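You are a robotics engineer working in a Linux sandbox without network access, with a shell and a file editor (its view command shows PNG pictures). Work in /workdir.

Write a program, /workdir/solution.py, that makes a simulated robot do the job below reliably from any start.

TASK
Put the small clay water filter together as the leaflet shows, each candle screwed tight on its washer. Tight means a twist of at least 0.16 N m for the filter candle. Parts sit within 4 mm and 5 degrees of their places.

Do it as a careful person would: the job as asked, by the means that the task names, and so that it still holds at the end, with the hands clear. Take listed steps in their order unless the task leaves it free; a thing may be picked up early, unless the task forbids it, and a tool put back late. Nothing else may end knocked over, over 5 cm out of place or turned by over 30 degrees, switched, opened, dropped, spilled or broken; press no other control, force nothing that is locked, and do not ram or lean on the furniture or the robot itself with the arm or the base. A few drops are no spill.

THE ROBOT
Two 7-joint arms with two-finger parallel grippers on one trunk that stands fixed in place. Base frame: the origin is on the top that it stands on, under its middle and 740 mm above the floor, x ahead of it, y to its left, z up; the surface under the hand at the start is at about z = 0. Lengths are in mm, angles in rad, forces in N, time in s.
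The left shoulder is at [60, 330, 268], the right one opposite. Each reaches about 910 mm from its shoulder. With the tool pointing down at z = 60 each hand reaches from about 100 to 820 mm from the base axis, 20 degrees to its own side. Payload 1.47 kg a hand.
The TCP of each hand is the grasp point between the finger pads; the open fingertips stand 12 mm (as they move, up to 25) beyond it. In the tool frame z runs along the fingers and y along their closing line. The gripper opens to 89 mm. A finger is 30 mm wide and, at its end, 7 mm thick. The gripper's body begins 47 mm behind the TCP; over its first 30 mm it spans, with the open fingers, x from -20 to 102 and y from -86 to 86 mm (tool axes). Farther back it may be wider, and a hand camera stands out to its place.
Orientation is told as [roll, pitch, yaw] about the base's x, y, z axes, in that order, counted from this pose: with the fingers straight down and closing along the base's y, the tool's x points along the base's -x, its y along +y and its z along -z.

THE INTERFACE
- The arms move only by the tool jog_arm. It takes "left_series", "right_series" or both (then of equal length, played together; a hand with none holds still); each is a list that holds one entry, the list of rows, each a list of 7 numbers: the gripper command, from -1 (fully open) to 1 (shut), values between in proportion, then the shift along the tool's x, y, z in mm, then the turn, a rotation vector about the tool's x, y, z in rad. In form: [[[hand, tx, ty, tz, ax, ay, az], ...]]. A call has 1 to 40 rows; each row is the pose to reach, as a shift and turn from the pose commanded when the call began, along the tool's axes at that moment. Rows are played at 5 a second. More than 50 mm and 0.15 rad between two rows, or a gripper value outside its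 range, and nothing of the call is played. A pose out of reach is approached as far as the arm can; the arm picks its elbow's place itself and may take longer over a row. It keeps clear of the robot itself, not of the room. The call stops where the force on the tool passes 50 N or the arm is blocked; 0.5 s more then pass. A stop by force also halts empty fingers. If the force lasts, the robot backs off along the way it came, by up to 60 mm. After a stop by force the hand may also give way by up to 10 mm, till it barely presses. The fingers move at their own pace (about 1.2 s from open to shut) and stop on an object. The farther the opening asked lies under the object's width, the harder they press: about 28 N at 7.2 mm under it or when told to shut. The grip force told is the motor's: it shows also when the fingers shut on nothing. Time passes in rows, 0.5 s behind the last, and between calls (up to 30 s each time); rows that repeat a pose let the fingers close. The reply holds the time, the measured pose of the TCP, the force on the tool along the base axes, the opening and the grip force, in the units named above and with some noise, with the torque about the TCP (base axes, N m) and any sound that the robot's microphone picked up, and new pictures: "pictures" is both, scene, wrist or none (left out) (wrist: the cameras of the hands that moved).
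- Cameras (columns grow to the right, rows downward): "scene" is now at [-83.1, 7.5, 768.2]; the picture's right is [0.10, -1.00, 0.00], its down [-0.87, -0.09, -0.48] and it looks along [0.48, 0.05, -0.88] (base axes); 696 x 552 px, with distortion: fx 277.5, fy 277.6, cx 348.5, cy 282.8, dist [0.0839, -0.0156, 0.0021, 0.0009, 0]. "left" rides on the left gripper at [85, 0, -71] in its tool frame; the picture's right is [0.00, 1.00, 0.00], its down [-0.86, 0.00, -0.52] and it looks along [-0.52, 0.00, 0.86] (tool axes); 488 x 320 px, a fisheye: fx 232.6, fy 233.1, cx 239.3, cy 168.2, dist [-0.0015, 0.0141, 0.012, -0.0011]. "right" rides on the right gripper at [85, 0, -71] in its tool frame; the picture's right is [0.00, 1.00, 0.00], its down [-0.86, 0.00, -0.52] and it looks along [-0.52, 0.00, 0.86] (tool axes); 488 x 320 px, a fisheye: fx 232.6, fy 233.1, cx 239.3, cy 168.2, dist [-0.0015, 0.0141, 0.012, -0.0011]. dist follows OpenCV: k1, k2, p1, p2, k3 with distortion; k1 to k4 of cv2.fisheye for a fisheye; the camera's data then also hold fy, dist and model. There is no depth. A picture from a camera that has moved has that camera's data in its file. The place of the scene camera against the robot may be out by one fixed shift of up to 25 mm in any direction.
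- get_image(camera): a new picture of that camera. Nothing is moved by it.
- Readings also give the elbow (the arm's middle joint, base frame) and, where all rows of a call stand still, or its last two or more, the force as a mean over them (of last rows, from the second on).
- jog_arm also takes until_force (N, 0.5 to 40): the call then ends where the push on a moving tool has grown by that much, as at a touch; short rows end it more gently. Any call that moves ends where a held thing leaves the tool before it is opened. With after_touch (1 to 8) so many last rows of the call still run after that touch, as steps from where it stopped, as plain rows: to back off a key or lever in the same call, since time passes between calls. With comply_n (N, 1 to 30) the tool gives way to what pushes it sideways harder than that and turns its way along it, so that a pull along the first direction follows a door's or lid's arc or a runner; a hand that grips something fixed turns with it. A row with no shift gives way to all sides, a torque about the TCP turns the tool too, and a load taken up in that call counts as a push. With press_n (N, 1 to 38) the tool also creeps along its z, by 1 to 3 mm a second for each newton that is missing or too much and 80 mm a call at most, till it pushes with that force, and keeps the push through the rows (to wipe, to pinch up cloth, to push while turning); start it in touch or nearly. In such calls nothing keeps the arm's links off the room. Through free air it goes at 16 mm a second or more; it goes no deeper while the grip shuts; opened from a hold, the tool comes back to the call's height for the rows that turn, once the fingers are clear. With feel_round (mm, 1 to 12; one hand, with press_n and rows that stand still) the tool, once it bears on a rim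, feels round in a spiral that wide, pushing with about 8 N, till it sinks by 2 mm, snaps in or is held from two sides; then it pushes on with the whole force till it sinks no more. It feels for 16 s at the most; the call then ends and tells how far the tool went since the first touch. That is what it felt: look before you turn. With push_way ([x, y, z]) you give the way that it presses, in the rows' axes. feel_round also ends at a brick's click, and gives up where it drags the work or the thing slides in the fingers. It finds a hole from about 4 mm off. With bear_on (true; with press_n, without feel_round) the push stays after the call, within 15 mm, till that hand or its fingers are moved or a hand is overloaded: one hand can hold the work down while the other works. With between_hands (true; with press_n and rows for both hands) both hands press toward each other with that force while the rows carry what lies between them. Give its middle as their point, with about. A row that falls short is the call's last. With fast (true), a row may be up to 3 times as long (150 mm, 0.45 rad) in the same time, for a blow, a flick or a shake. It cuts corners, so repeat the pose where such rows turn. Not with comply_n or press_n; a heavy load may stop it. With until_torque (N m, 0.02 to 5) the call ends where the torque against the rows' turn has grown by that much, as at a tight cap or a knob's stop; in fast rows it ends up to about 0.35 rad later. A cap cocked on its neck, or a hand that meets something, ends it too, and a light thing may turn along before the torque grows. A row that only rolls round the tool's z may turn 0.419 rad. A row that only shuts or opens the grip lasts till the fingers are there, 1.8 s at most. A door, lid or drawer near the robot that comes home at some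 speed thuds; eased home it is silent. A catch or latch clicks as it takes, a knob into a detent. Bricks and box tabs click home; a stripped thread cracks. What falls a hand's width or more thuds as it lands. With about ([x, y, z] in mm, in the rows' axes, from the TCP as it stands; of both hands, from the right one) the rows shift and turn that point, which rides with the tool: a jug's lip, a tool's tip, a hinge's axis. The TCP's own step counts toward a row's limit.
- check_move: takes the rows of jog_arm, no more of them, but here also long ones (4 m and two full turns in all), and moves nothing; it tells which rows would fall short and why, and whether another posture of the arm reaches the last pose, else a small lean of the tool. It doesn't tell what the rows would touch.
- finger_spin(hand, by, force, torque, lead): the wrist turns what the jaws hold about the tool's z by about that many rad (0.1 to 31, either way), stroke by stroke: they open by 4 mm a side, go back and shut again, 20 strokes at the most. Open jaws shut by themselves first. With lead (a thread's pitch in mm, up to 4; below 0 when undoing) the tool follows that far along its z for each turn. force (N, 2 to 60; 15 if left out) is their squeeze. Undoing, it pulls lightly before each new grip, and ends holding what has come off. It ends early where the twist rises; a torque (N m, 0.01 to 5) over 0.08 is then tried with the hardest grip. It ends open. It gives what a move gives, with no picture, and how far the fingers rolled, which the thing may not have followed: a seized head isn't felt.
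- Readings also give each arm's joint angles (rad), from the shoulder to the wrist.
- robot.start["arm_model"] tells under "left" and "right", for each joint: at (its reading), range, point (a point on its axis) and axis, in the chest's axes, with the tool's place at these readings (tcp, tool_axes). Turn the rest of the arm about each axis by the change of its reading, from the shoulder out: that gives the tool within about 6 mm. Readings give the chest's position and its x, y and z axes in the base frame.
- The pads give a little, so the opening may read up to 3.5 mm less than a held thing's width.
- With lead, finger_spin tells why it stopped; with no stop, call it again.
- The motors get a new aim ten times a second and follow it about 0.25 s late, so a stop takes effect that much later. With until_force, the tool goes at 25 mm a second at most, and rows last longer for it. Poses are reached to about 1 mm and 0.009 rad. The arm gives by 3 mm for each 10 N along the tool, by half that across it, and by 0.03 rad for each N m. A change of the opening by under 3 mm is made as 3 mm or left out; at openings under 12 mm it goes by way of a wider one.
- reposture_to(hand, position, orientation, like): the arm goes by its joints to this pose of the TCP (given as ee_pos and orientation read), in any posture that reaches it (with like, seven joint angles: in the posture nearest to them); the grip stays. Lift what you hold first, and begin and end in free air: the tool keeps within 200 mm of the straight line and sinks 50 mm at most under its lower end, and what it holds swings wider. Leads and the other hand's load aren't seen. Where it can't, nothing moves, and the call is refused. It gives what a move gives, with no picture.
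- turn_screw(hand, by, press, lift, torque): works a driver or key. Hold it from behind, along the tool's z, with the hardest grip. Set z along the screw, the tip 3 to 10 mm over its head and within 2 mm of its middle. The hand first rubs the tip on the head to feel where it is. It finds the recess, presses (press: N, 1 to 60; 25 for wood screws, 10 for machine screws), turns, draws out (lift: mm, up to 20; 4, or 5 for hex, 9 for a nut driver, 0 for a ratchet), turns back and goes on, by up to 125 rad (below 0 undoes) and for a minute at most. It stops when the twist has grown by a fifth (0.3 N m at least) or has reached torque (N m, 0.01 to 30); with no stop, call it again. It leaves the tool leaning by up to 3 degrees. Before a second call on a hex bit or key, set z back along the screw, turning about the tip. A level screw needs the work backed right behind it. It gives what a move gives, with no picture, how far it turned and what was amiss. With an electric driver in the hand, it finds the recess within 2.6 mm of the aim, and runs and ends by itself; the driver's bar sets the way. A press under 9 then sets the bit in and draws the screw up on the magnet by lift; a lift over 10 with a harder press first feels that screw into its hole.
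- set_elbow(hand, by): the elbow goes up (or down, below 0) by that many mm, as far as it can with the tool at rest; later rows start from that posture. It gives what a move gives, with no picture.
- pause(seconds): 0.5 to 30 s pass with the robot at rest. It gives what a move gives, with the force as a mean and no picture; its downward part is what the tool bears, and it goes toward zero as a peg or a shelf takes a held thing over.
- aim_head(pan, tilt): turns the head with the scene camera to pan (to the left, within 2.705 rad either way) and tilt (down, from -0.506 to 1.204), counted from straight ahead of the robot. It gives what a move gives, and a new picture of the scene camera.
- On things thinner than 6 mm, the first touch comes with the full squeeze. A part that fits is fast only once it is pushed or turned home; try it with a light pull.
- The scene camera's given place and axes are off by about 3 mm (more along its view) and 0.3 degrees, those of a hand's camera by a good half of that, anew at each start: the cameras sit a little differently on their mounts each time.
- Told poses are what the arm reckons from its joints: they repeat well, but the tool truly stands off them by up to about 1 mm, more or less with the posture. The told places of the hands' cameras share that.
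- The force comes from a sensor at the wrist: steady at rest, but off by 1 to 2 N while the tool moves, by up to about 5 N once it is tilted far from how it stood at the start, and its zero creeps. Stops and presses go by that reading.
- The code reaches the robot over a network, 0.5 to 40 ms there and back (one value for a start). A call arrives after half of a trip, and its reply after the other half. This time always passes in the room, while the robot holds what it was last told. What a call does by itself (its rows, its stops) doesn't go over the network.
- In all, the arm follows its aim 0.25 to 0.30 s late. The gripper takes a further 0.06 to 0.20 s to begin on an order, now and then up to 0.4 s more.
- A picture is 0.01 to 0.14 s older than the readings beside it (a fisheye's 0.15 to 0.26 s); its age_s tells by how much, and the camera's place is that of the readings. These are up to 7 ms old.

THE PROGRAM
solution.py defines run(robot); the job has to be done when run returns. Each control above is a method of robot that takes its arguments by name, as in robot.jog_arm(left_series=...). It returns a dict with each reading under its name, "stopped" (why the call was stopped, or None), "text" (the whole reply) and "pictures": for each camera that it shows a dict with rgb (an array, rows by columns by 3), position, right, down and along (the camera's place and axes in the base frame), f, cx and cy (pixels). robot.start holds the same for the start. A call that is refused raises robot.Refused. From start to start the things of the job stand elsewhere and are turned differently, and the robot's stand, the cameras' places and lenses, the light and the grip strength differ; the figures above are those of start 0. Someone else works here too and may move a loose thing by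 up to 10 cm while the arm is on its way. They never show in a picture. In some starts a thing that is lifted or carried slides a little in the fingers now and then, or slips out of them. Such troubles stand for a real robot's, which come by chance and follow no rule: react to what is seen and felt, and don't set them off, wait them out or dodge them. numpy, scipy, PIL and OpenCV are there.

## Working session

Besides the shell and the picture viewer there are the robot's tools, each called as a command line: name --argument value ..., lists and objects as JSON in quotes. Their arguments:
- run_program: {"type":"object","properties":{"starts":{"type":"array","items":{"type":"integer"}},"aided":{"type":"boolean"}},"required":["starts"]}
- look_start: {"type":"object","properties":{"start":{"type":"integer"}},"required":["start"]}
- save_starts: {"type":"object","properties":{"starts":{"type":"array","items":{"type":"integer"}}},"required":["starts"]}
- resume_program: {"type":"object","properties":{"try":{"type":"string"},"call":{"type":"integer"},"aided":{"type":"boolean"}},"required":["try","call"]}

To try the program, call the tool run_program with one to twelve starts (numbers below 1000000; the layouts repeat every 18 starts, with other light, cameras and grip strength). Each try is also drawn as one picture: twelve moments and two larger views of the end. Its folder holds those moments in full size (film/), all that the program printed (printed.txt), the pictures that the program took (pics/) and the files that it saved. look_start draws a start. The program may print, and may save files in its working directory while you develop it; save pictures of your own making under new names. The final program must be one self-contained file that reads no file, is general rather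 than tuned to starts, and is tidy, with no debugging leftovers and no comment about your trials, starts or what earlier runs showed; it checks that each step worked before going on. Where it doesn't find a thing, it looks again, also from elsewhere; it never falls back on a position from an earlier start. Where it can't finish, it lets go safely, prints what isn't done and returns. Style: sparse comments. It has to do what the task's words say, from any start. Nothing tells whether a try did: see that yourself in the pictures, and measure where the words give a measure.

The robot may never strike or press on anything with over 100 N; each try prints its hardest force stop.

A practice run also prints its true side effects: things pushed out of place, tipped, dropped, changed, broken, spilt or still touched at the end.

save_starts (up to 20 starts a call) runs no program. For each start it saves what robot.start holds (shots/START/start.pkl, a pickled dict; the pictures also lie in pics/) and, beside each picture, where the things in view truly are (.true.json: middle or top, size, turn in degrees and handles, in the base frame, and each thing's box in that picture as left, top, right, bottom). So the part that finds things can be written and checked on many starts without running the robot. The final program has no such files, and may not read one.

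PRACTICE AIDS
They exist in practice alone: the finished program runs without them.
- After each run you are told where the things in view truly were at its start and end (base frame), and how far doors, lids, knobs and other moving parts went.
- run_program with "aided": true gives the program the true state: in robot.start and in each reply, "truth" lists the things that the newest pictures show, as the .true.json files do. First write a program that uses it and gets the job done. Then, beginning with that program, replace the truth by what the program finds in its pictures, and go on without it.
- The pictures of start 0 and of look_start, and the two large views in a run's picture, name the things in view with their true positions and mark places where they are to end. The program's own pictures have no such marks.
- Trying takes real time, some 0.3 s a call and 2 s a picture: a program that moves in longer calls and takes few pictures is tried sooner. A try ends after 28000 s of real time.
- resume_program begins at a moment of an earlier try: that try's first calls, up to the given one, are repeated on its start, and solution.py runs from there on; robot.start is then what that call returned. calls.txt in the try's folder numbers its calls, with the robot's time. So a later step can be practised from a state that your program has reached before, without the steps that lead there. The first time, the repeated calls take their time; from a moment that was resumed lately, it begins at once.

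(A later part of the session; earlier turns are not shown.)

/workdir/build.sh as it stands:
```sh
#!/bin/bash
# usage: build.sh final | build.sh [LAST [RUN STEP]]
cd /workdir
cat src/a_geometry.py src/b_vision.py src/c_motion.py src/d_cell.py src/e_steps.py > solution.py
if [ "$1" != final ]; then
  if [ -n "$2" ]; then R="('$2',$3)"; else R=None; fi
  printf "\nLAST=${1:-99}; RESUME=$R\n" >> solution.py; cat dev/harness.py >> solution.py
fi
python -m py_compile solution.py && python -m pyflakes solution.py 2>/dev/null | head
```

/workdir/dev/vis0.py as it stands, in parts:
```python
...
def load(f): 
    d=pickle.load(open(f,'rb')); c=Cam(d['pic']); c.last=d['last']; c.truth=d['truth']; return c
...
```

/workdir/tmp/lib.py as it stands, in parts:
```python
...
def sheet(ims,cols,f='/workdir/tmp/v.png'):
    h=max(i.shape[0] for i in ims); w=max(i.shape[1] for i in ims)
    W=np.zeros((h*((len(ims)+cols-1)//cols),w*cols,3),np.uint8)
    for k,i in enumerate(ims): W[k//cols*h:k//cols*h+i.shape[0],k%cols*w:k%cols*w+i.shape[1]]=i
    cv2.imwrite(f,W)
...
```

```bash
cd /workdir; cp -r src src_bak_044; ./build.sh final; grep -n "open(\|pickle\|truth\|import " solution.py; wc -l solution.py; cat src/c_motion.py
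```

```text
2:import collections
3:import contextlib
4:import functools
5:import heapq
6:import itertools
8:import cv2
9:import numpy as np
10:from numpy.linalg import norm
11:from scipy.spatial.transform import Rotation
2085 solution.py


# ---------------------------------------------------------------- motion

SAFE_HEIGHT = 185.0


class Arm:
    """One arm: where it is, what it holds, and collision-checked ways of moving it."""

    def __init__(self, cell, hand):
        self.cell, self.robot, self.hand = cell, cell.robot, hand
        self.chain = Chain(cell.robot.start, hand)
        self.aim = self.goal = self.pose
        self.opening, self.shunned = FULL_OPEN, []
        self.held = self.load = self.taken = None
        self.burden, self.snagged = 0.0, False
        self.mount = np.zeros(6)
        (eye, axes), (p, R) = camera_pose(cell.robot.start["pictures"][hand]), self.pose
        self.eye, self.eye_axes, self.sight = R.T @ (eye - p), R.T @ axes, R.T @ axes[:, 2]

    def reading(self, name):
        return np.array(self.cell.reply[f"{self.hand}_{name}"], float)

    @property
    def pose(self):
        return self.reading("ee_pos"), Rotation.from_euler("xyz", self.reading("orientation")).as_matrix() @ FINGERS_DOWN

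    @property
    def q(self):
        return self.reading("joint angles")

    @property
    def width(self):
        return float(self.reading("gripper_width"))

    @property
    def carried(self):
        return self.load.carried_to(self.pose)

    def hold(self, thing, where=None):
        """Takes note of what is in the hand, and where it was as the fingers shut."""
        self.held, self.load = thing, thing and (where or thing).seen_from(self.pose)
        self.taken, self.snagged = thing and self.load.copy(), False

    def grips(self, width):
        return self.width > width - 3.5 and self.reading("grasp_force") > 1.2

    def distance(self, thing):
        return norm(flat(thing.middle - self.chain.shoulder))

    def spheres(self):
        centres, radii = hand_spheres(self.width)
        skin = self.load.skin() if self.load else np.zeros((0, 3))
        return np.vstack([centres, skin]), np.r_[radii, np.zeros(len(skin))]

    def protrusion(self, R):
        """How far the fingertips stand below the load with the tool turned like that."""
        centres, radii = finger_spheres(self.width)
        return np.maximum(0, (R[..., 2, :] @ self.load.skin().T).min(-1) - (R[..., 2, :] @ centres.T - radii).min(-1))

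    @property
    def other(self):
        return next(arm for arm in self.cell.arms if arm is not self)

    def obstacles(self):
        other = self.other
        links, radii = other.chain.link_spheres(other.q)
        rival = [Balls(links[0], radii + 25), Balls(*placed(hand_spheres(other.width), *other.pose)), other.chain.pedestal]
        return self.cell.obstacles() + rival + [HEAD_POST] + ([other.carried] if other.held else [])

    def room(self, q):
        """The least gap between the whole arm and its surroundings, for each posture."""
        obstacles = self.obstacles()
        hand = placed(self.spheres(), *self.chain.forward(q)[:2])
        return np.minimum(clearance(hand, obstacles + [self.chain.pedestal]),
                          clearance(self.chain.link_spheres(q), obstacles))

    def follow(self, q, poses):
        """The postures that straight moves through the poses lead to, or None if they are out of reach."""
        start = tuple(x[0] for x in self.chain.forward(q)[:2])
        postures = [q]
        for a, b in zip([start] + poses, poses):
            for p, R in between(a, b, 25, 0.15):
                q, reached = self.chain.solve(p, R, q, steps=8)
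                if not (reached & self.chain.allowed(q, 0.05)).all():
                    return None
                postures.append(q[0])
        return np.array(postures)

    def play(self, poses, opening=None, **options):
        """Plays the poses as rows; tells whether they ran to their end."""
        if opening is not None:
            self.opening = opening
        grip = float(np.clip(1 - 2 * self.opening / FULL_OPEN, -1, 1))
        for first in range(0, len(poses), 40):
            p0, R0 = self.aim
            part = poses[first:first + 40]
            rows = [[grip, *(R0.T @ (p - p0)).tolist(), *rotvec(R0.T @ R).tolist()] for p, R in part]
            try:
                self.cell.reply = self.robot.jog_arm(**{f"{self.hand}_series": [rows]}, **options)
            except self.robot.Refused as refusal:
                raise Failed(f"the {self.hand} arm can't move so: {refusal}") from None
            if self.cell.reply["stopped"] or norm(self.pose[0] - part[-1][0]) > 6:
                self.aim = self.pose
                return False
            self.aim = part[-1]
        return True

    def line(self, p, R=None, step=30.0, settle=1, **options):
        goal = np.array(p, float), self.aim[1] if R is None else R
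        return self.play(between(self.aim, goal, step, min(0.14, step / 150)) + [goal] * settle, **options)

    def shift(self, delta, **options):
        return self.line(self.aim[0] + delta, **options)

    def set_opening(self, opening):
        if opening != self.opening:
            self.play([self.aim], opening)

    def trim(self, point, goal, tolerance=0.6):
        """Corrects by what a point of the tool falls short of its goal; a small detour frees the joints."""
        for _ in range(3):
            p, R = self.pose
            error = flat(goal - p - R @ point)
            if norm(error) < tolerance:
                break
            p, R = self.aim
            self.play([(p + error + [2, 0, 0], R), (p + error + [0, 2, 0], R)] + [(p + error, R)] * 2)

    def roll_room(self, sense, q=None):
        """How far the wrist can still roll, clockwise as seen from behind the tool for a positive sense."""
        q = self.q if q is None else q
        return 2.7 - sense * np.sign(self.chain.axis[6] @ self.chain.tool[:, 2]) * q[..., 6]

    def twist(self, angle, pivot, pitch, step, **options):
        """Turns the tool clockwise round the vertical through the pivot, sinking as a thread of that pitch does."""
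        p, R = self.aim
        pivot = pivot + p - self.pose[0] if pitch else p
        poses = [(pivot + turn(-UP * a) @ (p - pivot) - UP * a * pitch / (2 * np.pi), turn(-UP * a) @ R)
                 for a in np.linspace(0, angle, 1 + int(np.ceil(abs(angle) / step)))[1:]]
        return self.play(poses, **options)

    def weight(self):
        self.cell.reply = self.robot.pause(seconds=1.0)
        return -self.reading("contact_force")[2]

    def twisting(self, readings=2):
        """The torque that resists a clockwise turn."""
        total = 0.0
        for _ in range(readings):
            self.cell.reply = self.robot.pause(seconds=0.5)
            total += self.reading("moment")[2]
        return total / readings

    def ease_out(self):
        """Draws the load aside where something overhangs it."""
        (p, R), things = self.aim, self.cell.standing()
        asides = np.vstack([np.zeros(3)] + [reach * heading(fan(12)) for reach in (10, 20, 35)]) + UP * 3
        ways = [asides / 2 + UP * 1.5] + [asides + UP * height for height in (0, 15, 30, 50, 75)]
        gaps = np.min([clearance(placed(self.spheres(), p + way, R), things) for way in ways], 0)
        best = (np.minimum(gaps, 3) - norm(asides, axis=1) / 12).argmax()
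        if best and self.follow(self.q, [(p + asides[best], R)]) is not None:
            self.play([(p + UP * 3, R)] + between((p + UP * 3, R), (p + asides[best], R), 5), until_force=5)

    def rise(self, least=30):
        """Straight up, till the hand and its load are clear."""
        p, R = self.aim
        q, best = self.q, (-np.inf, 0)
        for height in range(10, 220, 10):
            path = self.follow(q, [(p + UP * height, R)])
            if path is None:
                break
            q = path[-1]
            best = max(best, (min(self.room(q)[0], 20) + min(0, height - least) * 10 - height / 100, height))
            if height >= least and best[0] > 15:
                break
        if not self.shift(UP * best[1], step=20):
            self.cell.check_grip(self)
            raise Failed(f"the {self.hand} hand was stopped going up")

    def route(self, goal, margin):
        """Postures on a free way to the goal, by way of raised ones where needed; None if there is no way."""
        start = self.q
        stops = [start + (goal - start) * k for k in (0, 0.5, 1)]
        nodes = [start, goal]
        for q in stops:
            nodes += [q + [0, -lean, 0, 0, 0, lean * level, 0] for lean in (0.25, 0.55) for level in (0, 1)]
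            nodes += [np.array([q[0], -0.3, 0, 1.75, 0, 1.55, q[6]]), np.array([q[0], -0.45, 0, 1.75, *q[4:]])]
            p, R = self.chain.forward(q)[:2]
            lifted, reached = self.chain.solve(p + np.outer([70, 150, 240, 320], UP), R, [q] * 4, fixed_swivel=True)
            nodes += list(lifted[reached])
        nodes = np.array(nodes)
        room = self.room(nodes)
        fit_to_use = (room > margin) & self.chain.allowed(nodes)
        if self.load and self.load.radius > 30:
            fit_to_use &= self.chain.forward(nodes)[1][:, 2, 2] < -0.97
        usable = {0, 1, *np.flatnonzero(fit_to_use).tolist()}
        height = self.chain.forward(nodes)[0][:, 2]
        toll = 0.3 + np.maximum(0, height - height[:2].max()) / 150 * bool(self.load)
        queue, done = [(0.0, 0.0, [0])], set()
        while queue:
            _, cost, way = heapq.heappop(queue)
            last = way[-1]
            if last in done:
                continue
            if len(way) > 1:
                before = way[-2]
                k = np.linspace(0, 1, 6 + int(np.abs(nodes[last] - nodes[before])[:4].max() * 30))
                need = np.minimum(margin, np.minimum(room[before] + 60 * k, room[last] + 60 * (1 - k)) - 2)
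                if (self.room(nodes[before] + k[:, None] * (nodes[last] - nodes[before])) < need).any():
                    continue
            if last == 1:
                return list(nodes[way[1:]])
            done.add(last)
            for i in usable - done:
                total = cost + norm(nodes[i] - nodes[last]) + toll[i]
                heapq.heappush(queue, (total + norm(nodes[i] - goal), total, way + [i]))
        return None

    def travel(self, goal):
        self.goal = tuple(x[0] for x in self.chain.forward(goal)[:2])
        stops = self.route(goal, 20) or self.route(goal, 12) or self.route(goal, 6)
        if not stops:
            raise Blocked(f"the {self.hand} arm finds no free way")
        for stop in stops:
            start = self.q
            pieces = int(np.ceil((np.abs(stop - start) / [1.1, 1.1, 1.1, 1.1, 1.6, 1.4, 4]).max() + 1e-6))
            for k in range(1, pieces + 1):
                self.reposture(start + (stop - start) * k / pieces)

    def reposture(self, q, halvings=2):
        """Goes straight to the posture; a way that the robot refuses is tried in halves."""
        p, R = (x[0] for x in self.chain.forward(q)[:2])
        try:
            self.cell.reply = self.robot.reposture_to(
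                hand=self.hand, position=p.tolist(), like=q.tolist(),
                orientation=Rotation.from_matrix(R @ FINGERS_DOWN).as_euler("xyz").tolist())
        except self.robot.Refused as refusal:
            if not halvings:
                raise Failed(f"the {self.hand} arm can't go there: {refusal}") from None
            self.reposture((self.q + q) / 2, halvings - 1)
            return self.reposture(q, halvings - 1)
        self.aim = p, R
        if self.cell.reply["stopped"] or norm(self.pose[0] - p) > 6:
            self.aim = self.pose
            self.cell.check_grip(self)
            raise Failed(f"the {self.hand} arm was stopped on its way")

    def choices(self, p, R, cost, margin, q_cost=None):
        """Free postures for the poses, as (index of the pose, joint angles, cost), the cheap and near ones first."""
        for spot, axes in self.shunned:
            cost = cost + 5 * ((norm(p - spot, axis=1) < 40) & (np.sum(R * axes, (1, 2)) > 2.85))
        for swivels in ((0.0,), (-0.5, 0.5), (-1.0, 1.0)) if len(p) else ():
            index, q = self.chain.postures(p, R, swivels)
            if len(q):
                room = self.room(q)
                total = cost[index] + 0.3 * norm(q - self.q, axis=1) + np.maximum(0, 30 - room) ** 2 / 120
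                total += q_cost(q) if q_cost else 0
                yield from [(index[i], q[i], total[i]) for i in np.argsort(total) if room[i] > margin][:25]

    def go(self, p, R, cost, margin=15.0):
        """Goes to the best of the poses."""
        for _, q, _ in self.choices(p, R, cost, margin):
            return self.travel(q)
        raise Blocked(f"the {self.hand} arm has no free posture there")

    def approach(self, p, R, cost, back, opening, q_cost=None):
        """The best of the poses that can be reached straight from back of it: its index and the posture back of it."""
        obstacles, hand = self.obstacles(), hand_spheres(opening)
        back = np.broadcast_to(back, p.shape)
        nearby = [o for o in obstacles if o.gap(p).min() < 300]
        gap = np.min([clearance(placed(hand, p + back * k + UP * 4, R), nearby) for k in (0, 0.2, 0.45, 0.7)], 0)
        in_reach = norm(p + back - 247 * R[:, :, 2] - self.chain.shoulder, axis=1) < 715
        cost = np.where(in_reach & (gap > 1.5), cost + np.maximum(0, 10 - gap) / 4, np.inf)
        keep = np.argsort(cost)[:min(400, np.isfinite(cost).sum())]
        best = np.inf, None
        for i, q, total in self.choices((p + back)[keep], R[keep], cost[keep], 4, q_cost):
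            i = keep[i]
            path = self.follow(q, [(p[i], R[i]), (p[i] + UP * 40, R[i])]) if total < best[0] else None
            room = -1 if path is None else clearance(self.chain.link_spheres(path), obstacles).min()
            total += max(0, 18 - room) ** 2 / 40
            if room > 0 and total < best[0]:
                best = total, (i, q)
            if room > 17:
                break
        if not best[1]:
            raise Blocked(f"the {self.hand} hand has no free way in")
        return best[1]

    def park(self):
        side = np.sign(self.chain.shoulder[1])
        ways = side * np.array([0.4, 0.2, 0.0])
        p = flat(self.chain.shoulder) + 240 * heading(ways) + UP * 440
        if norm(self.pose[0] - p, axis=1).min() > 30:
            self.go(p, np.array([down(way + np.pi) for way in ways]), np.arange(3.0))

    def look(self):
        self.cell.reply = self.robot.pause(seconds=0.5)
        return View(self.robot.get_image(camera=self.hand)["pictures"][self.hand], self)

    def view(self, points, distance, slant=0.0, unlike=(), occluders=(), yaws=fan(12)):
        """A picture of the points from about that far, that many degrees from above, and from another side than unlike."""
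        target = points.mean(0)
        tilts = (0,) if self.load and self.load.radius > 30 else (0, 0.27, 0.54) if slant < 30 else (-0.3, 0, 0.27)
        sides = (0, -0.55, 0.55) if self.load and self.load.radius > 30 else (0,)
        yaw, tilt, pitch, side, far = np.transpose(list(itertools.product(
            yaws, tilts, (-0.1, 0.08, 0.26, 0.42), sides, (0.85, 1, 1.3, 1.7))))
        R = turn(yaw[:, None] * UP) @ FINGERS_DOWN @ turn(tilt[:, None] * [0, 1, 0])
        ways = np.einsum("nij,njk,k->ni", R, turn(np.column_stack([side, pitch, 0 * side])), self.sight)
        eyes = target - ways * distance * far[:, None]
        p = eyes - R @ self.eye
        cost = np.abs(degrees_between(ways, -UP) - slant) / 15 + 3 * np.abs(pitch - 0.15) + np.abs(side) + 4 * np.abs(np.log(far))
        for view in unlike:
            cost += np.maximum(0, 25 + 0.7 * slant - degrees_between(ways, target - view.camera()[0])) / 6
        cost += np.maximum(0, SAFE_HEIGHT - p[:, 2]) / 5
        keep = np.argsort(cost)[:400]
        p, R, eyes, points = p[keep], R[keep], eyes[keep], points[::len(points) // 16 | 1]
        local = (points - p[:, None]) @ R
        seen = in_sight(self.eye, local, [Balls(*finger_spheres(self.width))] + [self.load] * bool(self.load))
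        seen &= in_sight(eyes[:, None], points + 0 * local, [o for o in occluders if o.gap(target) < 200])
        ray = unit(local - self.eye)
        seen &= (np.abs(ray @ np.cross([0, 1, 0], self.sight)) < 0.6) & (ray @ self.sight > 0.6)
        self.go(p, R, cost[keep] + 10 * (1 - seen.mean(1)), 20)
        return self.look()
```

run_program --starts '[300,301,302,303,304,305,306,307,308,309,310,311]' --aided false

```text
start 300: the program ran to its end; ended at 991 s after 596 calls; force stops 0; side effects: none; picture: runs/045_start300/film.png
truly, at the start (base frame, mm): candle plate middle [117.0, -145.0, 27.0], turned 45.0 degrees; rubber washer middle [197.0, -327.0, 21.0], turned 45.0 degrees; rubber washer middle [236.0, -287.0, 21.0], turned 45.0 degrees; rubber washer middle [276.0, -247.0, 21.0], turned 45.0 degrees; sealing ring middle [325.0, -134.0, 23.0], turned 45.0 degrees; upper clay pot middle [664.0, 333.0, 71.0], turned -124.0 degrees; clay lid middle [587.0, 127.0, 35.0], turned 45.0 degrees; filter candle middle [806.0, 217.0, 34.0], turned 21.0 degrees; filter candle middle [738.0, 154.0, 34.0], turned 18.0 degrees; filter candle middle [434.0, 212.0, 34.0], turned -36.0 degrees; lower clay pot middle [393.0, 59.0, 85.0], turned 45.0 degrees; filter board middle [407.0, 46.0, 10.0], turned 45.0 degrees; filter leaflet middle [441.0, 478.0, 133.0], turned 45.0 degrees
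truly, at the end (base frame, mm): candle plate middle [372.0, 82.0, 164.0], turned -75.0 degrees; upper clay pot middle [372.0, 81.0, 225.0], turned -95.0 degrees; clay lid middle [372.0, 80.0, 299.0], turned -45.0 degrees; filter leaflet middle [441.0, 478.0, 133.0], turned 45.0 degrees
The filter is put together.

start 301: the program ran to its end; ended at 963 s after 569 calls; force stops 0; side effects: none; picture: runs/045_start301/film.png
truly, at the start (base frame, mm): candle plate middle [435.0, -170.0, 27.0], turned 90.0 degrees; rubber washer middle [620.0, -242.0, 21.0], turned 90.0 degrees; rubber washer middle [620.0, -186.0, 21.0], turned 90.0 degrees; rubber washer middle [620.0, -130.0, 21.0], turned 90.0 degrees; sealing ring middle [575.0, -15.0, 23.0], turned 90.0 degrees; upper clay pot middle [435.0, 510.0, 71.0], turned 90.0 degrees; clay lid middle [575.0, 355.0, 35.0], turned 90.0 degrees; filter candle middle [596.0, 601.0, 34.0], turned -53.0 degrees; filter candle middle [529.0, 637.0, 28.0], turned 176.0 degrees; filter candle middle [411.0, 304.0, 34.0], turned 14.0 degrees; lower clay pot middle [486.0, 170.0, 85.0], turned 90.0 degrees; filter board middle [505.0, 170.0, 10.0], turned 90.0 degrees; filter leaflet middle [224.0, 455.0, 133.0], turned 89.0 degrees
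truly, at the end (base frame, mm): candle plate middle [456.0, 170.0, 164.0], turned 91.0 degrees; upper clay pot middle [456.0, 170.0, 225.0], turned -45.0 degrees; clay lid middle [456.0, 170.0, 299.0], turned 105.0 degrees; filter leaflet middle [224.0, 455.0, 133.0], turned 89.0 degrees
The filter is put together.

start 302: the program ran to its end; ended at 1003 s after 606 calls; force stops 0; side effects: none; picture: runs/045_start302/film.png
truly, at the start (base frame, mm): candle plate middle [435.0, -170.0, 27.0], turned 90.0 degrees; rubber washer middle [620.0, -242.0, 21.0], turned 90.0 degrees; rubber washer middle [620.0, -186.0, 21.0], turned 90.0 degrees; rubber washer middle [620.0, -130.0, 21.0], turned 90.0 degrees; sealing ring middle [575.0, -15.0, 23.0], turned 90.0 degrees; upper clay pot middle [474.0, 562.0, 71.0], turned 160.0 degrees; clay lid middle [575.0, 355.0, 35.0], turned 90.0 degrees; filter candle middle [641.0, 742.0, 22.0], turned -74.0 degrees; filter candle middle [660.0, 478.0, 34.0], turned 179.0 degrees; filter candle middle [425.0, 383.0, 34.0], turned 144.0 degrees; lower clay pot middle [486.0, 170.0, 85.0], turned 90.0 degrees; filter leaflet middle [223.0, 445.0, 133.0], turned 89.0 degrees; filter board middle [505.0, 170.0, 10.0], turned 90.0 degrees
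truly, at the end (base frame, mm): candle plate middle [455.0, 168.0, 164.0], turned 90.0 degrees; upper clay pot middle [456.0, 168.0, 225.0], turned 55.0 degrees; clay lid middle [456.0, 169.0, 299.0], turned 90.0 degrees; filter leaflet middle [223.0, 445.0, 133.0], turned 90.0 degrees
The filter is put together.

start 303: the program ran to its end; ended at 971 s after 578 calls; force stops 0; side effects: none; picture: runs/045_start303/film.png
truly, at the start (base frame, mm): candle plate middle [117.0, -145.0, 27.0], turned 45.0 degrees; rubber washer middle [197.0, -327.0, 21.0], turned 45.0 degrees; rubber washer middle [236.0, -287.0, 21.0], turned 45.0 degrees; rubber washer middle [276.0, -247.0, 21.0], turned 45.0 degrees; sealing ring middle [325.0, -134.0, 23.0], turned 45.0 degrees; upper clay pot middle [598.0, 336.0, 71.0], turned 45.0 degrees; clay lid middle [587.0, 127.0, 35.0], turned 45.0 degrees; filter candle middle [803.0, 256.0, 34.0], turned -169.0 degrees; filter candle middle [703.0, 258.0, 34.0], turned 132.0 degrees; filter candle middle [429.0, 217.0, 34.0], turned 131.0 degrees; lower clay pot middle [393.0, 59.0, 85.0], turned 45.0 degrees; filter board middle [407.0, 46.0, 10.0], turned 45.0 degrees
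truly, at the end (base frame, mm): candle plate middle [373.0, 83.0, 164.0], turned -75.0 degrees; upper clay pot middle [372.0, 82.0, 225.0], turned 61.0 degrees; clay lid middle [373.0, 81.0, 299.0], turned -45.0 degrees; filter leaflet middle [428.0, 466.0, 133.0], turned 45.0 degrees
The filter is put together.

start 304: the program ran to its end; ended at 978 s after 593 calls; force stops 0; side effects: none; picture: runs/045_start304/film.png
truly, at the start (base frame, mm): candle plate middle [385.0, -161.0, 27.0], turned -7.0 degrees; rubber washer middle [620.0, -242.0, 21.0], turned 90.0 degrees; rubber washer middle [620.0, -186.0, 21.0], turned 90.0 degrees; rubber washer middle [620.0, -130.0, 21.0], turned 90.0 degrees; sealing ring middle [575.0, -15.0, 23.0], turned 90.0 degrees; upper clay pot middle [435.0, 510.0, 71.0], turned 90.0 degrees; clay lid middle [575.0, 355.0, 35.0], turned 90.0 degrees; filter candle middle [628.0, 665.0, 22.0], turned -143.0 degrees; filter candle middle [569.0, 572.0, 34.0], turned -124.0 degrees; filter candle middle [423.0, 328.0, 34.0], turned -1.0 degrees; lower clay pot middle [486.0, 170.0, 85.0], turned 90.0 degrees; filter leaflet middle [230.0, 460.0, 133.0], turned 90.0 degrees; filter board middle [505.0, 170.0, 10.0], turned 90.0 degrees
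truly, at the end (base frame, mm): candle plate middle [455.0, 171.0, 164.0], turned -29.0 degrees; upper clay pot middle [456.0, 171.0, 225.0], turned 31.0 degrees; clay lid middle [457.0, 170.0, 299.0], turned 120.0 degrees; filter leaflet middle [230.0, 460.0, 133.0], turned 90.0 degrees
the upper pot doesn't go home; trying again
The filter is put together.

start 305: the program ran to its end; ended at 1029 s after 611 calls; force stops 0; side effects: none; picture: runs/045_start305/film.png
truly, at the start (base frame, mm): candle plate middle [435.0, -170.0, 27.0], turned 90.0 degrees; rubber washer middle [620.0, -242.0, 21.0], turned 90.0 degrees; rubber washer middle [620.0, -186.0, 21.0], turned 90.0 degrees; rubber washer middle [620.0, -130.0, 21.0], turned 90.0 degrees; sealing ring middle [575.0, -15.0, 23.0], turned 90.0 degrees; upper clay pot middle [435.0, 510.0, 71.0], turned 90.0 degrees; clay lid middle [575.0, 355.0, 35.0], turned 90.0 degrees; filter candle middle [640.0, 565.0, 34.0], turned -136.0 degrees; filter candle middle [567.0, 608.0, 34.0], turned -49.0 degrees; filter candle middle [411.0, 314.0, 34.0], turned -31.0 degrees; lower clay pot middle [486.0, 170.0, 85.0], turned 90.0 degrees; filter leaflet middle [221.0, 441.0, 133.0], turned 91.0 degrees; filter board middle [505.0, 170.0, 10.0], turned 90.0 degrees
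truly, at the end (base frame, mm): candle plate middle [456.0, 170.0, 164.0], turned 91.0 degrees; upper clay pot middle [456.0, 170.0, 225.0], turned -106.0 degrees; clay lid middle [455.0, 172.0, 299.0], turned -135.0 degrees; filter leaflet middle [221.0, 441.0, 133.0], turned 91.0 degrees
The filter is put together.

start 306: the program ran to its end; ended at 938 s after 545 calls; force stops 0; side effects: none; picture: runs/045_start306/film.png
truly, at the start (base frame, mm): candle plate middle [117.0, -145.0, 27.0], turned 45.0 degrees; rubber washer middle [197.0, -327.0, 21.0], turned 45.0 degrees; rubber washer middle [236.0, -287.0, 21.0], turned 45.0 degrees; rubber washer middle [276.0, -247.0, 21.0], turned 45.0 degrees; sealing ring middle [325.0, -134.0, 23.0], turned 45.0 degrees; upper clay pot middle [597.0, 336.0, 71.0], turned 45.0 degrees; clay lid middle [587.0, 127.0, 35.0], turned 45.0 degrees; filter candle middle [771.0, 226.0, 34.0], turned 167.0 degrees; filter candle middle [714.0, 191.0, 58.0], turned 45.0 degrees; filter candle middle [434.0, 265.0, 34.0], turned 45.0 degrees; lower clay pot middle [393.0, 59.0, 85.0], turned 45.0 degrees; filter board middle [407.0, 46.0, 10.0], turned 45.0 degrees; filter leaflet middle [435.0, 484.0, 133.0], turned 44.0 degrees
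truly, at the end (base frame, mm): candle plate middle [373.0, 82.0, 164.0], turned -74.0 degrees; upper clay pot middle [373.0, 82.0, 225.0], turned 45.0 degrees; clay lid middle [373.0, 81.0, 299.0], turned -45.0 degrees; filter leaflet middle [435.0, 484.0, 133.0], turned 44.0 degrees
The filter is put together.

start 307: the program ran to its end; ended at 952 s after 582 calls; force stops 0; side effects: none; picture: runs/045_start307/film.png
truly, at the start (base frame, mm): candle plate middle [117.0, -145.0, 27.0], turned 45.0 degrees; rubber washer middle [197.0, -327.0, 21.0], turned 45.0 degrees; rubber washer middle [236.0, -287.0, 21.0], turned 45.0 degrees; rubber washer middle [276.0, -247.0, 21.0], turned 45.0 degrees; sealing ring middle [325.0, -134.0, 23.0], turned 45.0 degrees; upper clay pot middle [598.0, 336.0, 71.0], turned 45.0 degrees; clay lid middle [587.0, 127.0, 35.0], turned 45.0 degrees; filter candle middle [740.0, 291.0, 34.0], turned -76.0 degrees; filter candle middle [835.0, 286.0, 22.0], turned 50.0 degrees; filter candle middle [240.0, 22.0, 34.0], turned -107.0 degrees; lower clay pot middle [393.0, 59.0, 85.0], turned 45.0 degrees; filter board middle [407.0, 46.0, 10.0], turned 45.0 degrees; filter leaflet middle [421.0, 469.0, 133.0], turned 45.0 degrees
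truly, at the end (base frame, mm): candle plate middle [372.0, 82.0, 164.0], turned -75.0 degrees; upper clay pot middle [372.0, 83.0, 225.0], turned -45.0 degrees; clay lid middle [371.0, 83.0, 299.0], turned 75.0 degrees; filter leaflet middle [421.0, 469.0, 133.0], turned 45.0 degrees
The filter is put together.

start 308: the program ran to its end; ended at 961 s after 580 calls; force stops 0; side effects: none; picture: runs/045_start308/film.png
truly, at the start (base frame, mm): candle plate middle [435.0, -170.0, 27.0], turned 90.0 degrees; rubber washer middle [620.0, -242.0, 21.0], turned 90.0 degrees; rubber washer middle [620.0, -186.0, 21.0], turned 90.0 degrees; rubber washer middle [620.0, -130.0, 21.0], turned 90.0 degrees; sealing ring middle [575.0, -15.0, 23.0], turned 90.0 degrees; upper clay pot middle [485.0, 578.0, 71.0], turned -95.0 degrees; clay lid middle [575.0, 355.0, 35.0], turned 90.0 degrees; filter candle middle [615.0, 570.0, 58.0], turned 90.0 degrees; filter candle middle [653.0, 654.0, 27.0], turned 166.0 degrees; filter candle middle [273.0, 212.0, 23.0], turned 160.0 degrees; filter leaflet middle [230.0, 460.0, 133.0], turned 90.0 degrees; lower clay pot middle [486.0, 170.0, 85.0], turned 90.0 degrees; filter board middle [505.0, 170.0, 10.0], turned 90.0 degrees
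truly, at the end (base frame, mm): candle plate middle [456.0, 170.0, 164.0], turned 89.0 degrees; upper clay pot middle [455.0, 170.0, 225.0], turned 116.0 degrees; clay lid middle [455.0, 169.0, 299.0], turned 105.0 degrees; filter leaflet middle [230.0, 460.0, 133.0], turned 90.0 degrees
the upper pot doesn't go home; trying again
The filter is put together.

start 309: the program ran to its end; ended at 1060 s after 606 calls; force stops 0; side effects: none; picture: runs/045_start309/film.png
truly, at the start (base frame, mm): candle plate middle [117.0, -145.0, 27.0], turned 45.0 degrees; rubber washer middle [197.0, -327.0, 21.0], turned 45.0 degrees; rubber washer middle [236.0, -287.0, 21.0], turned 45.0 degrees; rubber washer middle [276.0, -247.0, 21.0], turned 45.0 degrees; sealing ring middle [325.0, -134.0, 23.0], turned 45.0 degrees; upper clay pot middle [598.0, 336.0, 71.0], turned 45.0 degrees; clay lid middle [587.0, 127.0, 35.0], turned 45.0 degrees; filter candle middle [748.0, 309.0, 34.0], turned -122.0 degrees; filter candle middle [707.0, 207.0, 34.0], turned 69.0 degrees; filter candle middle [480.0, 203.0, 34.0], turned -36.0 degrees; filter leaflet middle [414.0, 448.0, 133.0], turned 44.0 degrees; yellow t-shirt middle [324.0, 660.0, 32.0], its own corners (two of the hem, then the upper outer ends) [[383.0, 607.0, 1.0], [326.0, 653.0, 1.0], [358.0, 765.0, 1.0], [308.0, 567.0, 1.0]], the middle of its top edge [280.0, 736.0, 5.0], 20% lying open
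truly, at the end (base frame, mm): candle plate middle [372.0, 81.0, 164.0], turned -74.0 degrees; upper clay pot middle [371.0, 81.0, 225.0], turned 15.0 degrees; clay lid middle [371.0, 81.0, 299.0], turned -45.0 degrees; filter leaflet middle [414.0, 448.0, 133.0], turned 44.0 degrees
The filter is put together.

start 310: the program ran to its end; ended at 1085 s after 658 calls; force stops 0; side effects: none; picture: runs/045_start310/film.png
truly, at the start (base frame, mm): candle plate middle [117.0, -145.0, 27.0], turned 45.0 degrees; rubber washer middle [197.0, -327.0, 21.0], turned 45.0 degrees; rubber washer middle [236.0, -287.0, 21.0], turned 45.0 degrees; rubber washer middle [276.0, -247.0, 21.0], turned 45.0 degrees; sealing ring middle [325.0, -134.0, 23.0], turned 45.0 degrees; upper clay pot middle [660.0, 408.0, 71.0], turned -47.0 degrees; clay lid middle [587.0, 127.0, 35.0], turned 45.0 degrees; filter candle middle [797.0, 211.0, 34.0], turned 33.0 degrees; filter candle middle [765.0, 277.0, 34.0], turned 117.0 degrees; filter candle middle [457.0, 199.0, 34.0], turned -123.0 degrees; lower clay pot middle [393.0, 59.0, 85.0], turned 45.0 degrees; filter board middle [407.0, 46.0, 10.0], turned 45.0 degrees; filter leaflet middle [417.0, 445.0, 133.0], turned 45.0 degrees
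truly, at the end (base frame, mm): candle plate middle [371.0, 82.0, 164.0], turned -76.0 degrees; upper clay pot middle [370.0, 83.0, 225.0], turned 103.0 degrees; clay lid middle [371.0, 82.0, 299.0], turned 75.0 degrees; filter leaflet middle [417.0, 445.0, 133.0], turned 45.0 degrees
the candle slipped out of the hand; trying again
the plate slipped out of the hand; trying again
the plate doesn't go into the pot's mouth; trying again
The filter is put together.

start 311: the program ran to its end; ended at 948 s after 556 calls; force stops 0; side effects: none; picture: runs/045_start311/film.png
truly, at the start (base frame, mm): candle plate middle [117.0, -145.0, 27.0], turned 45.0 degrees; rubber washer middle [197.0, -327.0, 21.0], turned 45.0 degrees; rubber washer middle [236.0, -287.0, 21.0], turned 45.0 degrees; rubber washer middle [276.0, -247.0, 21.0], turned 45.0 degrees; sealing ring middle [325.0, -134.0, 23.0], turned 45.0 degrees; upper clay pot middle [597.0, 336.0, 71.0], turned 45.0 degrees; clay lid middle [587.0, 127.0, 35.0], turned 45.0 degrees; filter candle middle [709.0, 238.0, 34.0], turned 170.0 degrees; filter candle middle [879.0, 347.0, 22.0], turned -106.0 degrees; filter candle middle [414.0, 248.0, 34.0], turned -43.0 degrees; lower clay pot middle [393.0, 59.0, 85.0], turned 45.0 degrees; filter board middle [407.0, 46.0, 10.0], turned 45.0 degrees
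truly, at the end (base frame, mm): candle plate middle [372.0, 82.0, 164.0], turned -75.0 degrees; upper clay pot middle [371.0, 82.0, 225.0], turned 15.0 degrees; clay lid middle [371.0, 82.0, 299.0], turned -45.0 degrees; filter leaflet middle [423.0, 462.0, 133.0], turned 43.0 degrees
The filter is put together.
```

View /workdir/runs/045_start310/film.png

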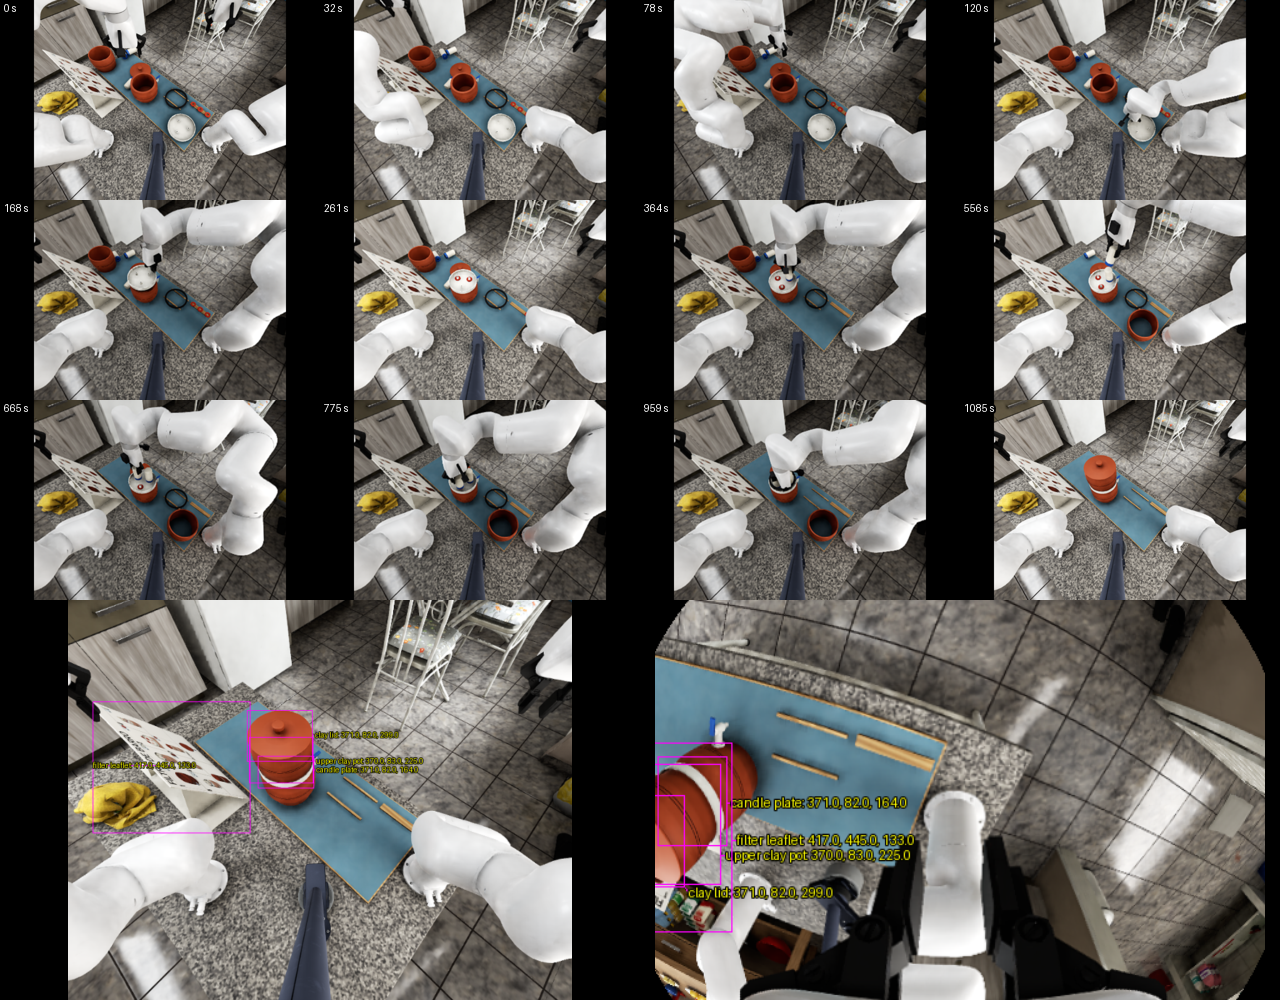

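```bash
cd /workdir; ls runs/045_start304; ls runs/045_start304/pics | wc -l; tail -75 runs/045_start304/calls.txt | cut -c1-220
```

```text
calls.txt
film
film.png
pics
printed.txt
solution.py
180
519 871.0 s reposture_to
520 872.0 s pause
521 872.0 s get_image
522 873.6 s reposture_to
523 874.6 s pause
524 874.6 s get_image
525 876.6 s jog_arm
526 879.1 s jog_arm
527 880.6 s jog_arm
528 881.8 s jog_arm
529 883.8 s reposture_to
530 885.0 s reposture_to
531 886.0 s pause
532 886.0 s get_image
533 887.6 s reposture_to
534 888.6 s pause
535 888.7 s get_image
536 889.8 s jog_arm
537 894.1 s jog_arm
538 896.4 s jog_arm
539 897.4 s jog_arm
540 898.5 s jog_arm
541 899.8 s jog_arm
542 902.2 s reposture_to
543 903.4 s reposture_to
544 905.1 s reposture_to
545 906.2 s pause
546 906.2 s get_image
547 908.8 s reposture_to
548 910.5 s reposture_to
549 911.5 s pause
550 911.5 s get_image
551 913.6 s jog_arm
552 917.9 s jog_arm
553 919.7 s jog_arm
554 921.6 s jog_arm
555 922.8 s jog_arm
556 924.1 s jog_arm
557 926.7 s reposture_to
558 927.7 s pause
559 927.7 s get_image
560 933.2 s reposture_to
561 934.2 s pause
562 934.2 s get_image
563 936.5 s jog_arm
564 939.0 s reposture_to
565 940.6 s reposture_to
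566 941.6 s pause
567 941.6 s get_image
568 943.8 s reposture_to
569 944.8 s pause
570 944.8 s get_image
571 946.2 s jog_arm
572 948.8 s jog_arm
573 950.3 s jog_arm
574 951.5 s jog_arm
575 953.7 s reposture_to
576 955.0 s reposture_to
577 956.0 s pause
578 956.1 s get_image
579 957.6 s reposture_to
580 958.7 s pause
581 958.7 s get_image
582 961.0 s jog_arm
583 962.3 s jog_arm
584 964.7 s jog_arm
585 965.8 s jog_arm
586 967.1 s jog_arm
587 968.6 s reposture_to
588 969.6 s pause
589 969.6 s get_image
590 974.0 s reposture_to
591 975.0 s pause
592 975.0 s get_image
593 978.2 s reposture_to
```

```bash
cd /workdir; ls runs/045_start304/pics | tail -50 | tr '\n' ' '; echo; cat tmp/raw.py; tail -90 runs/045_start308/calls.txt | awk '{printf "%s:%s:%s ", $1,$2,$4}'
```

```text
516_right.json 516_right.png 519_right.json 519_right.png 529_right.json 529_right.png 532_right.json 532_right.png 537_right.json 537_right.png 540_right.json 540_right.png 548_right.json 548_right.png 551_right.json 551_right.png 555_right.json 555_right.png 565_left.json 565_left.png 568_left.json 568_left.png 573_left.json 573_left.png 576_left.json 576_left.png 584_left.json 584_left.png 587_left.json 587_left.png 599_left.json 599_left.png 603_left.json 603_left.png 612_left.json 612_left.png 615_left.json 615_left.png 621_left.json 621_left.png 624_left.json 624_left.png 632_left.json 632_left.png 635_left.json 635_left.png 643_left.json 643_left.png 646_left.json 646_left.png 
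import sys,pickle,cv2,numpy as np
sys.path.insert(0,'/workdir/tmp')
from lib import sheet
ims=[cv2.resize(pickle.load(open(f'/workdir/runs/{sys.argv[1]}/v{int(n):03d}.pkl','rb'))['pic']['rgb'][...,::-1],None,fx=float(sys.argv[2]),fy=float(sys.argv[2])) for n in sys.argv[4:]]
sheet(ims,int(sys.argv[3]))
490:834.3:get_image 491:835.9:jog_arm 492:837.1:jog_arm 493:838.5:jog_arm 494:840.1:reposture_to 495:841.8:reposture_to 496:843.7:reposture_to 497:844.7:pause 498:844.7:get_image 499:848.9:reposture_to 500:849.9:pause 501:849.9:get_image 502:851.3:jog_arm 503:854.0:reposture_to 504:855.0:pause 505:855.0:get_image 506:857.3:reposture_to 507:858.3:pause 508:858.3:get_image 509:859.5:jog_arm 510:862.1:jog_arm 511:863.7:jog_arm 512:865.1:jog_arm 513:867.8:reposture_to 514:869.2:reposture_to 515:870.2:pause 516:870.2:get_image 517:872.7:reposture_to 518:873.9:reposture_to 519:874.9:pause 520:874.9:get_image 521:876.9:jog_arm 522:878.2:jog_arm 523:879.6:jog_arm 524:884.2:jog_arm 525:885.5:jog_arm 526:886.9:jog_arm 527:888.5:jog_arm 528:889.7:jog_arm 529:890.7:jog_arm 530:892.1:jog_arm 531:894.0:reposture_to 532:895.9:reposture_to 533:896.9:pause 534:896.9:get_image 535:898.7:reposture_to 536:899.7:reposture_to 537:900.7:pause 538:900.7:get_image 539:902.1:jog_arm 540:906.5:jog_arm 541:909.4:jog_arm 542:910.6:jog_arm 543:912.0:jog_arm 544:913.4:reposture_to 545:914.4:pause 546:914.4:get_image 547:918.0:reposture_to 548:919.1:pause 549:919.1:get_image 550:921.1:jog_arm 551:922.6:reposture_to 552:924.0:reposture_to 553:925.0:pause 554:925.0:get_image 555:927.2:reposture_to 556:928.2:pause 557:928.2:get_image 558:930.5:jog_arm 559:933.1:jog_arm 560:934.5:jog_arm 561:935.7:jog_arm 562:938.2:reposture_to 563:939.4:reposture_to 564:940.4:pause 565:940.4:get_image 566:942.0:reposture_to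 567:943.0:pause 568:943.0:get_image 569:945.5:jog_arm 570:947.9:jog_arm 571:949.0:jog_arm 572:950.4:jog_arm 573:952.2:reposture_to 574:953.2:pause 575:953.2:get_image 576:956.8:reposture_to 577:957.8:pause 578:957.8:get_image 579:961.1:reposture_to 
```

```bash
cd /workdir; cat runs/045_start304/pics/587_left.json | head -c 700; echo; cat > tmp/pp.py <<'E'
import sys,glob,cv2,json,os
sys.path.insert(0,'/workdir/tmp')
from lib import sheet
run=sys.argv[1]; fs=sorted(glob.glob(f'/workdir/runs/{run}/pics/*.png'))
a,b=int(sys.argv[2]),int(sys.argv[3])
fs=[f for f in fs if a<=int(os.path.basename(f)[:3])<=b]
ims=[]
for f in fs:
    im=cv2.imread(f); cv2.putText(im,os.path.basename(f)[:-4],(4,16),0,0.6,(0,255,255),2); ims.append(im)
    j=json.load(open(f[:-4]+'.json')); print(os.path.basename(f), j.get('position'))
sheet(ims,int(sys.argv[4]) if len(sys.argv)>4 else 3)
E
python tmp/pp.py 045_start304 545 615 3
```

```text
{"position": [440.2, 63.5, 457.4], "right": [-0.8557, -0.4902, 0.166], "down": [-0.3517, 0.7861, 0.5082], "along": [-0.3797, 0.3765, -0.845], "f": 232.6, "cx": 239.3, "cy": 168.2, "fy": 233.1, "dist": [-0.0015, 0.0141, 0.012, -0.0011], "model": "fisheye", "age_s": 0.178}
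548_right.png [527.8, 171.2, 407.7]
551_right.png [491.8, 64.3, 370.3]
555_right.png [491.8, 65.7, 283.9]
565_left.png [456.3, 234.5, 407.2]
568_left.png [501.0, 91.5, 398.7]
573_left.png [438.5, 512.1, 325.5]
576_left.png [536.9, 503.2, 265.5]
584_left.png [475.9, 134.8, 493.0]
587_left.png [440.2, 63.5, 457.4]
599_left.png [614.8, 215.5, 359.4]
603_left.png [495.0, 73.8, 460.0]
612_left.png [526.3, 294.2, 436.1]
615_left.png [312.5, 170.0, 435.6]
```

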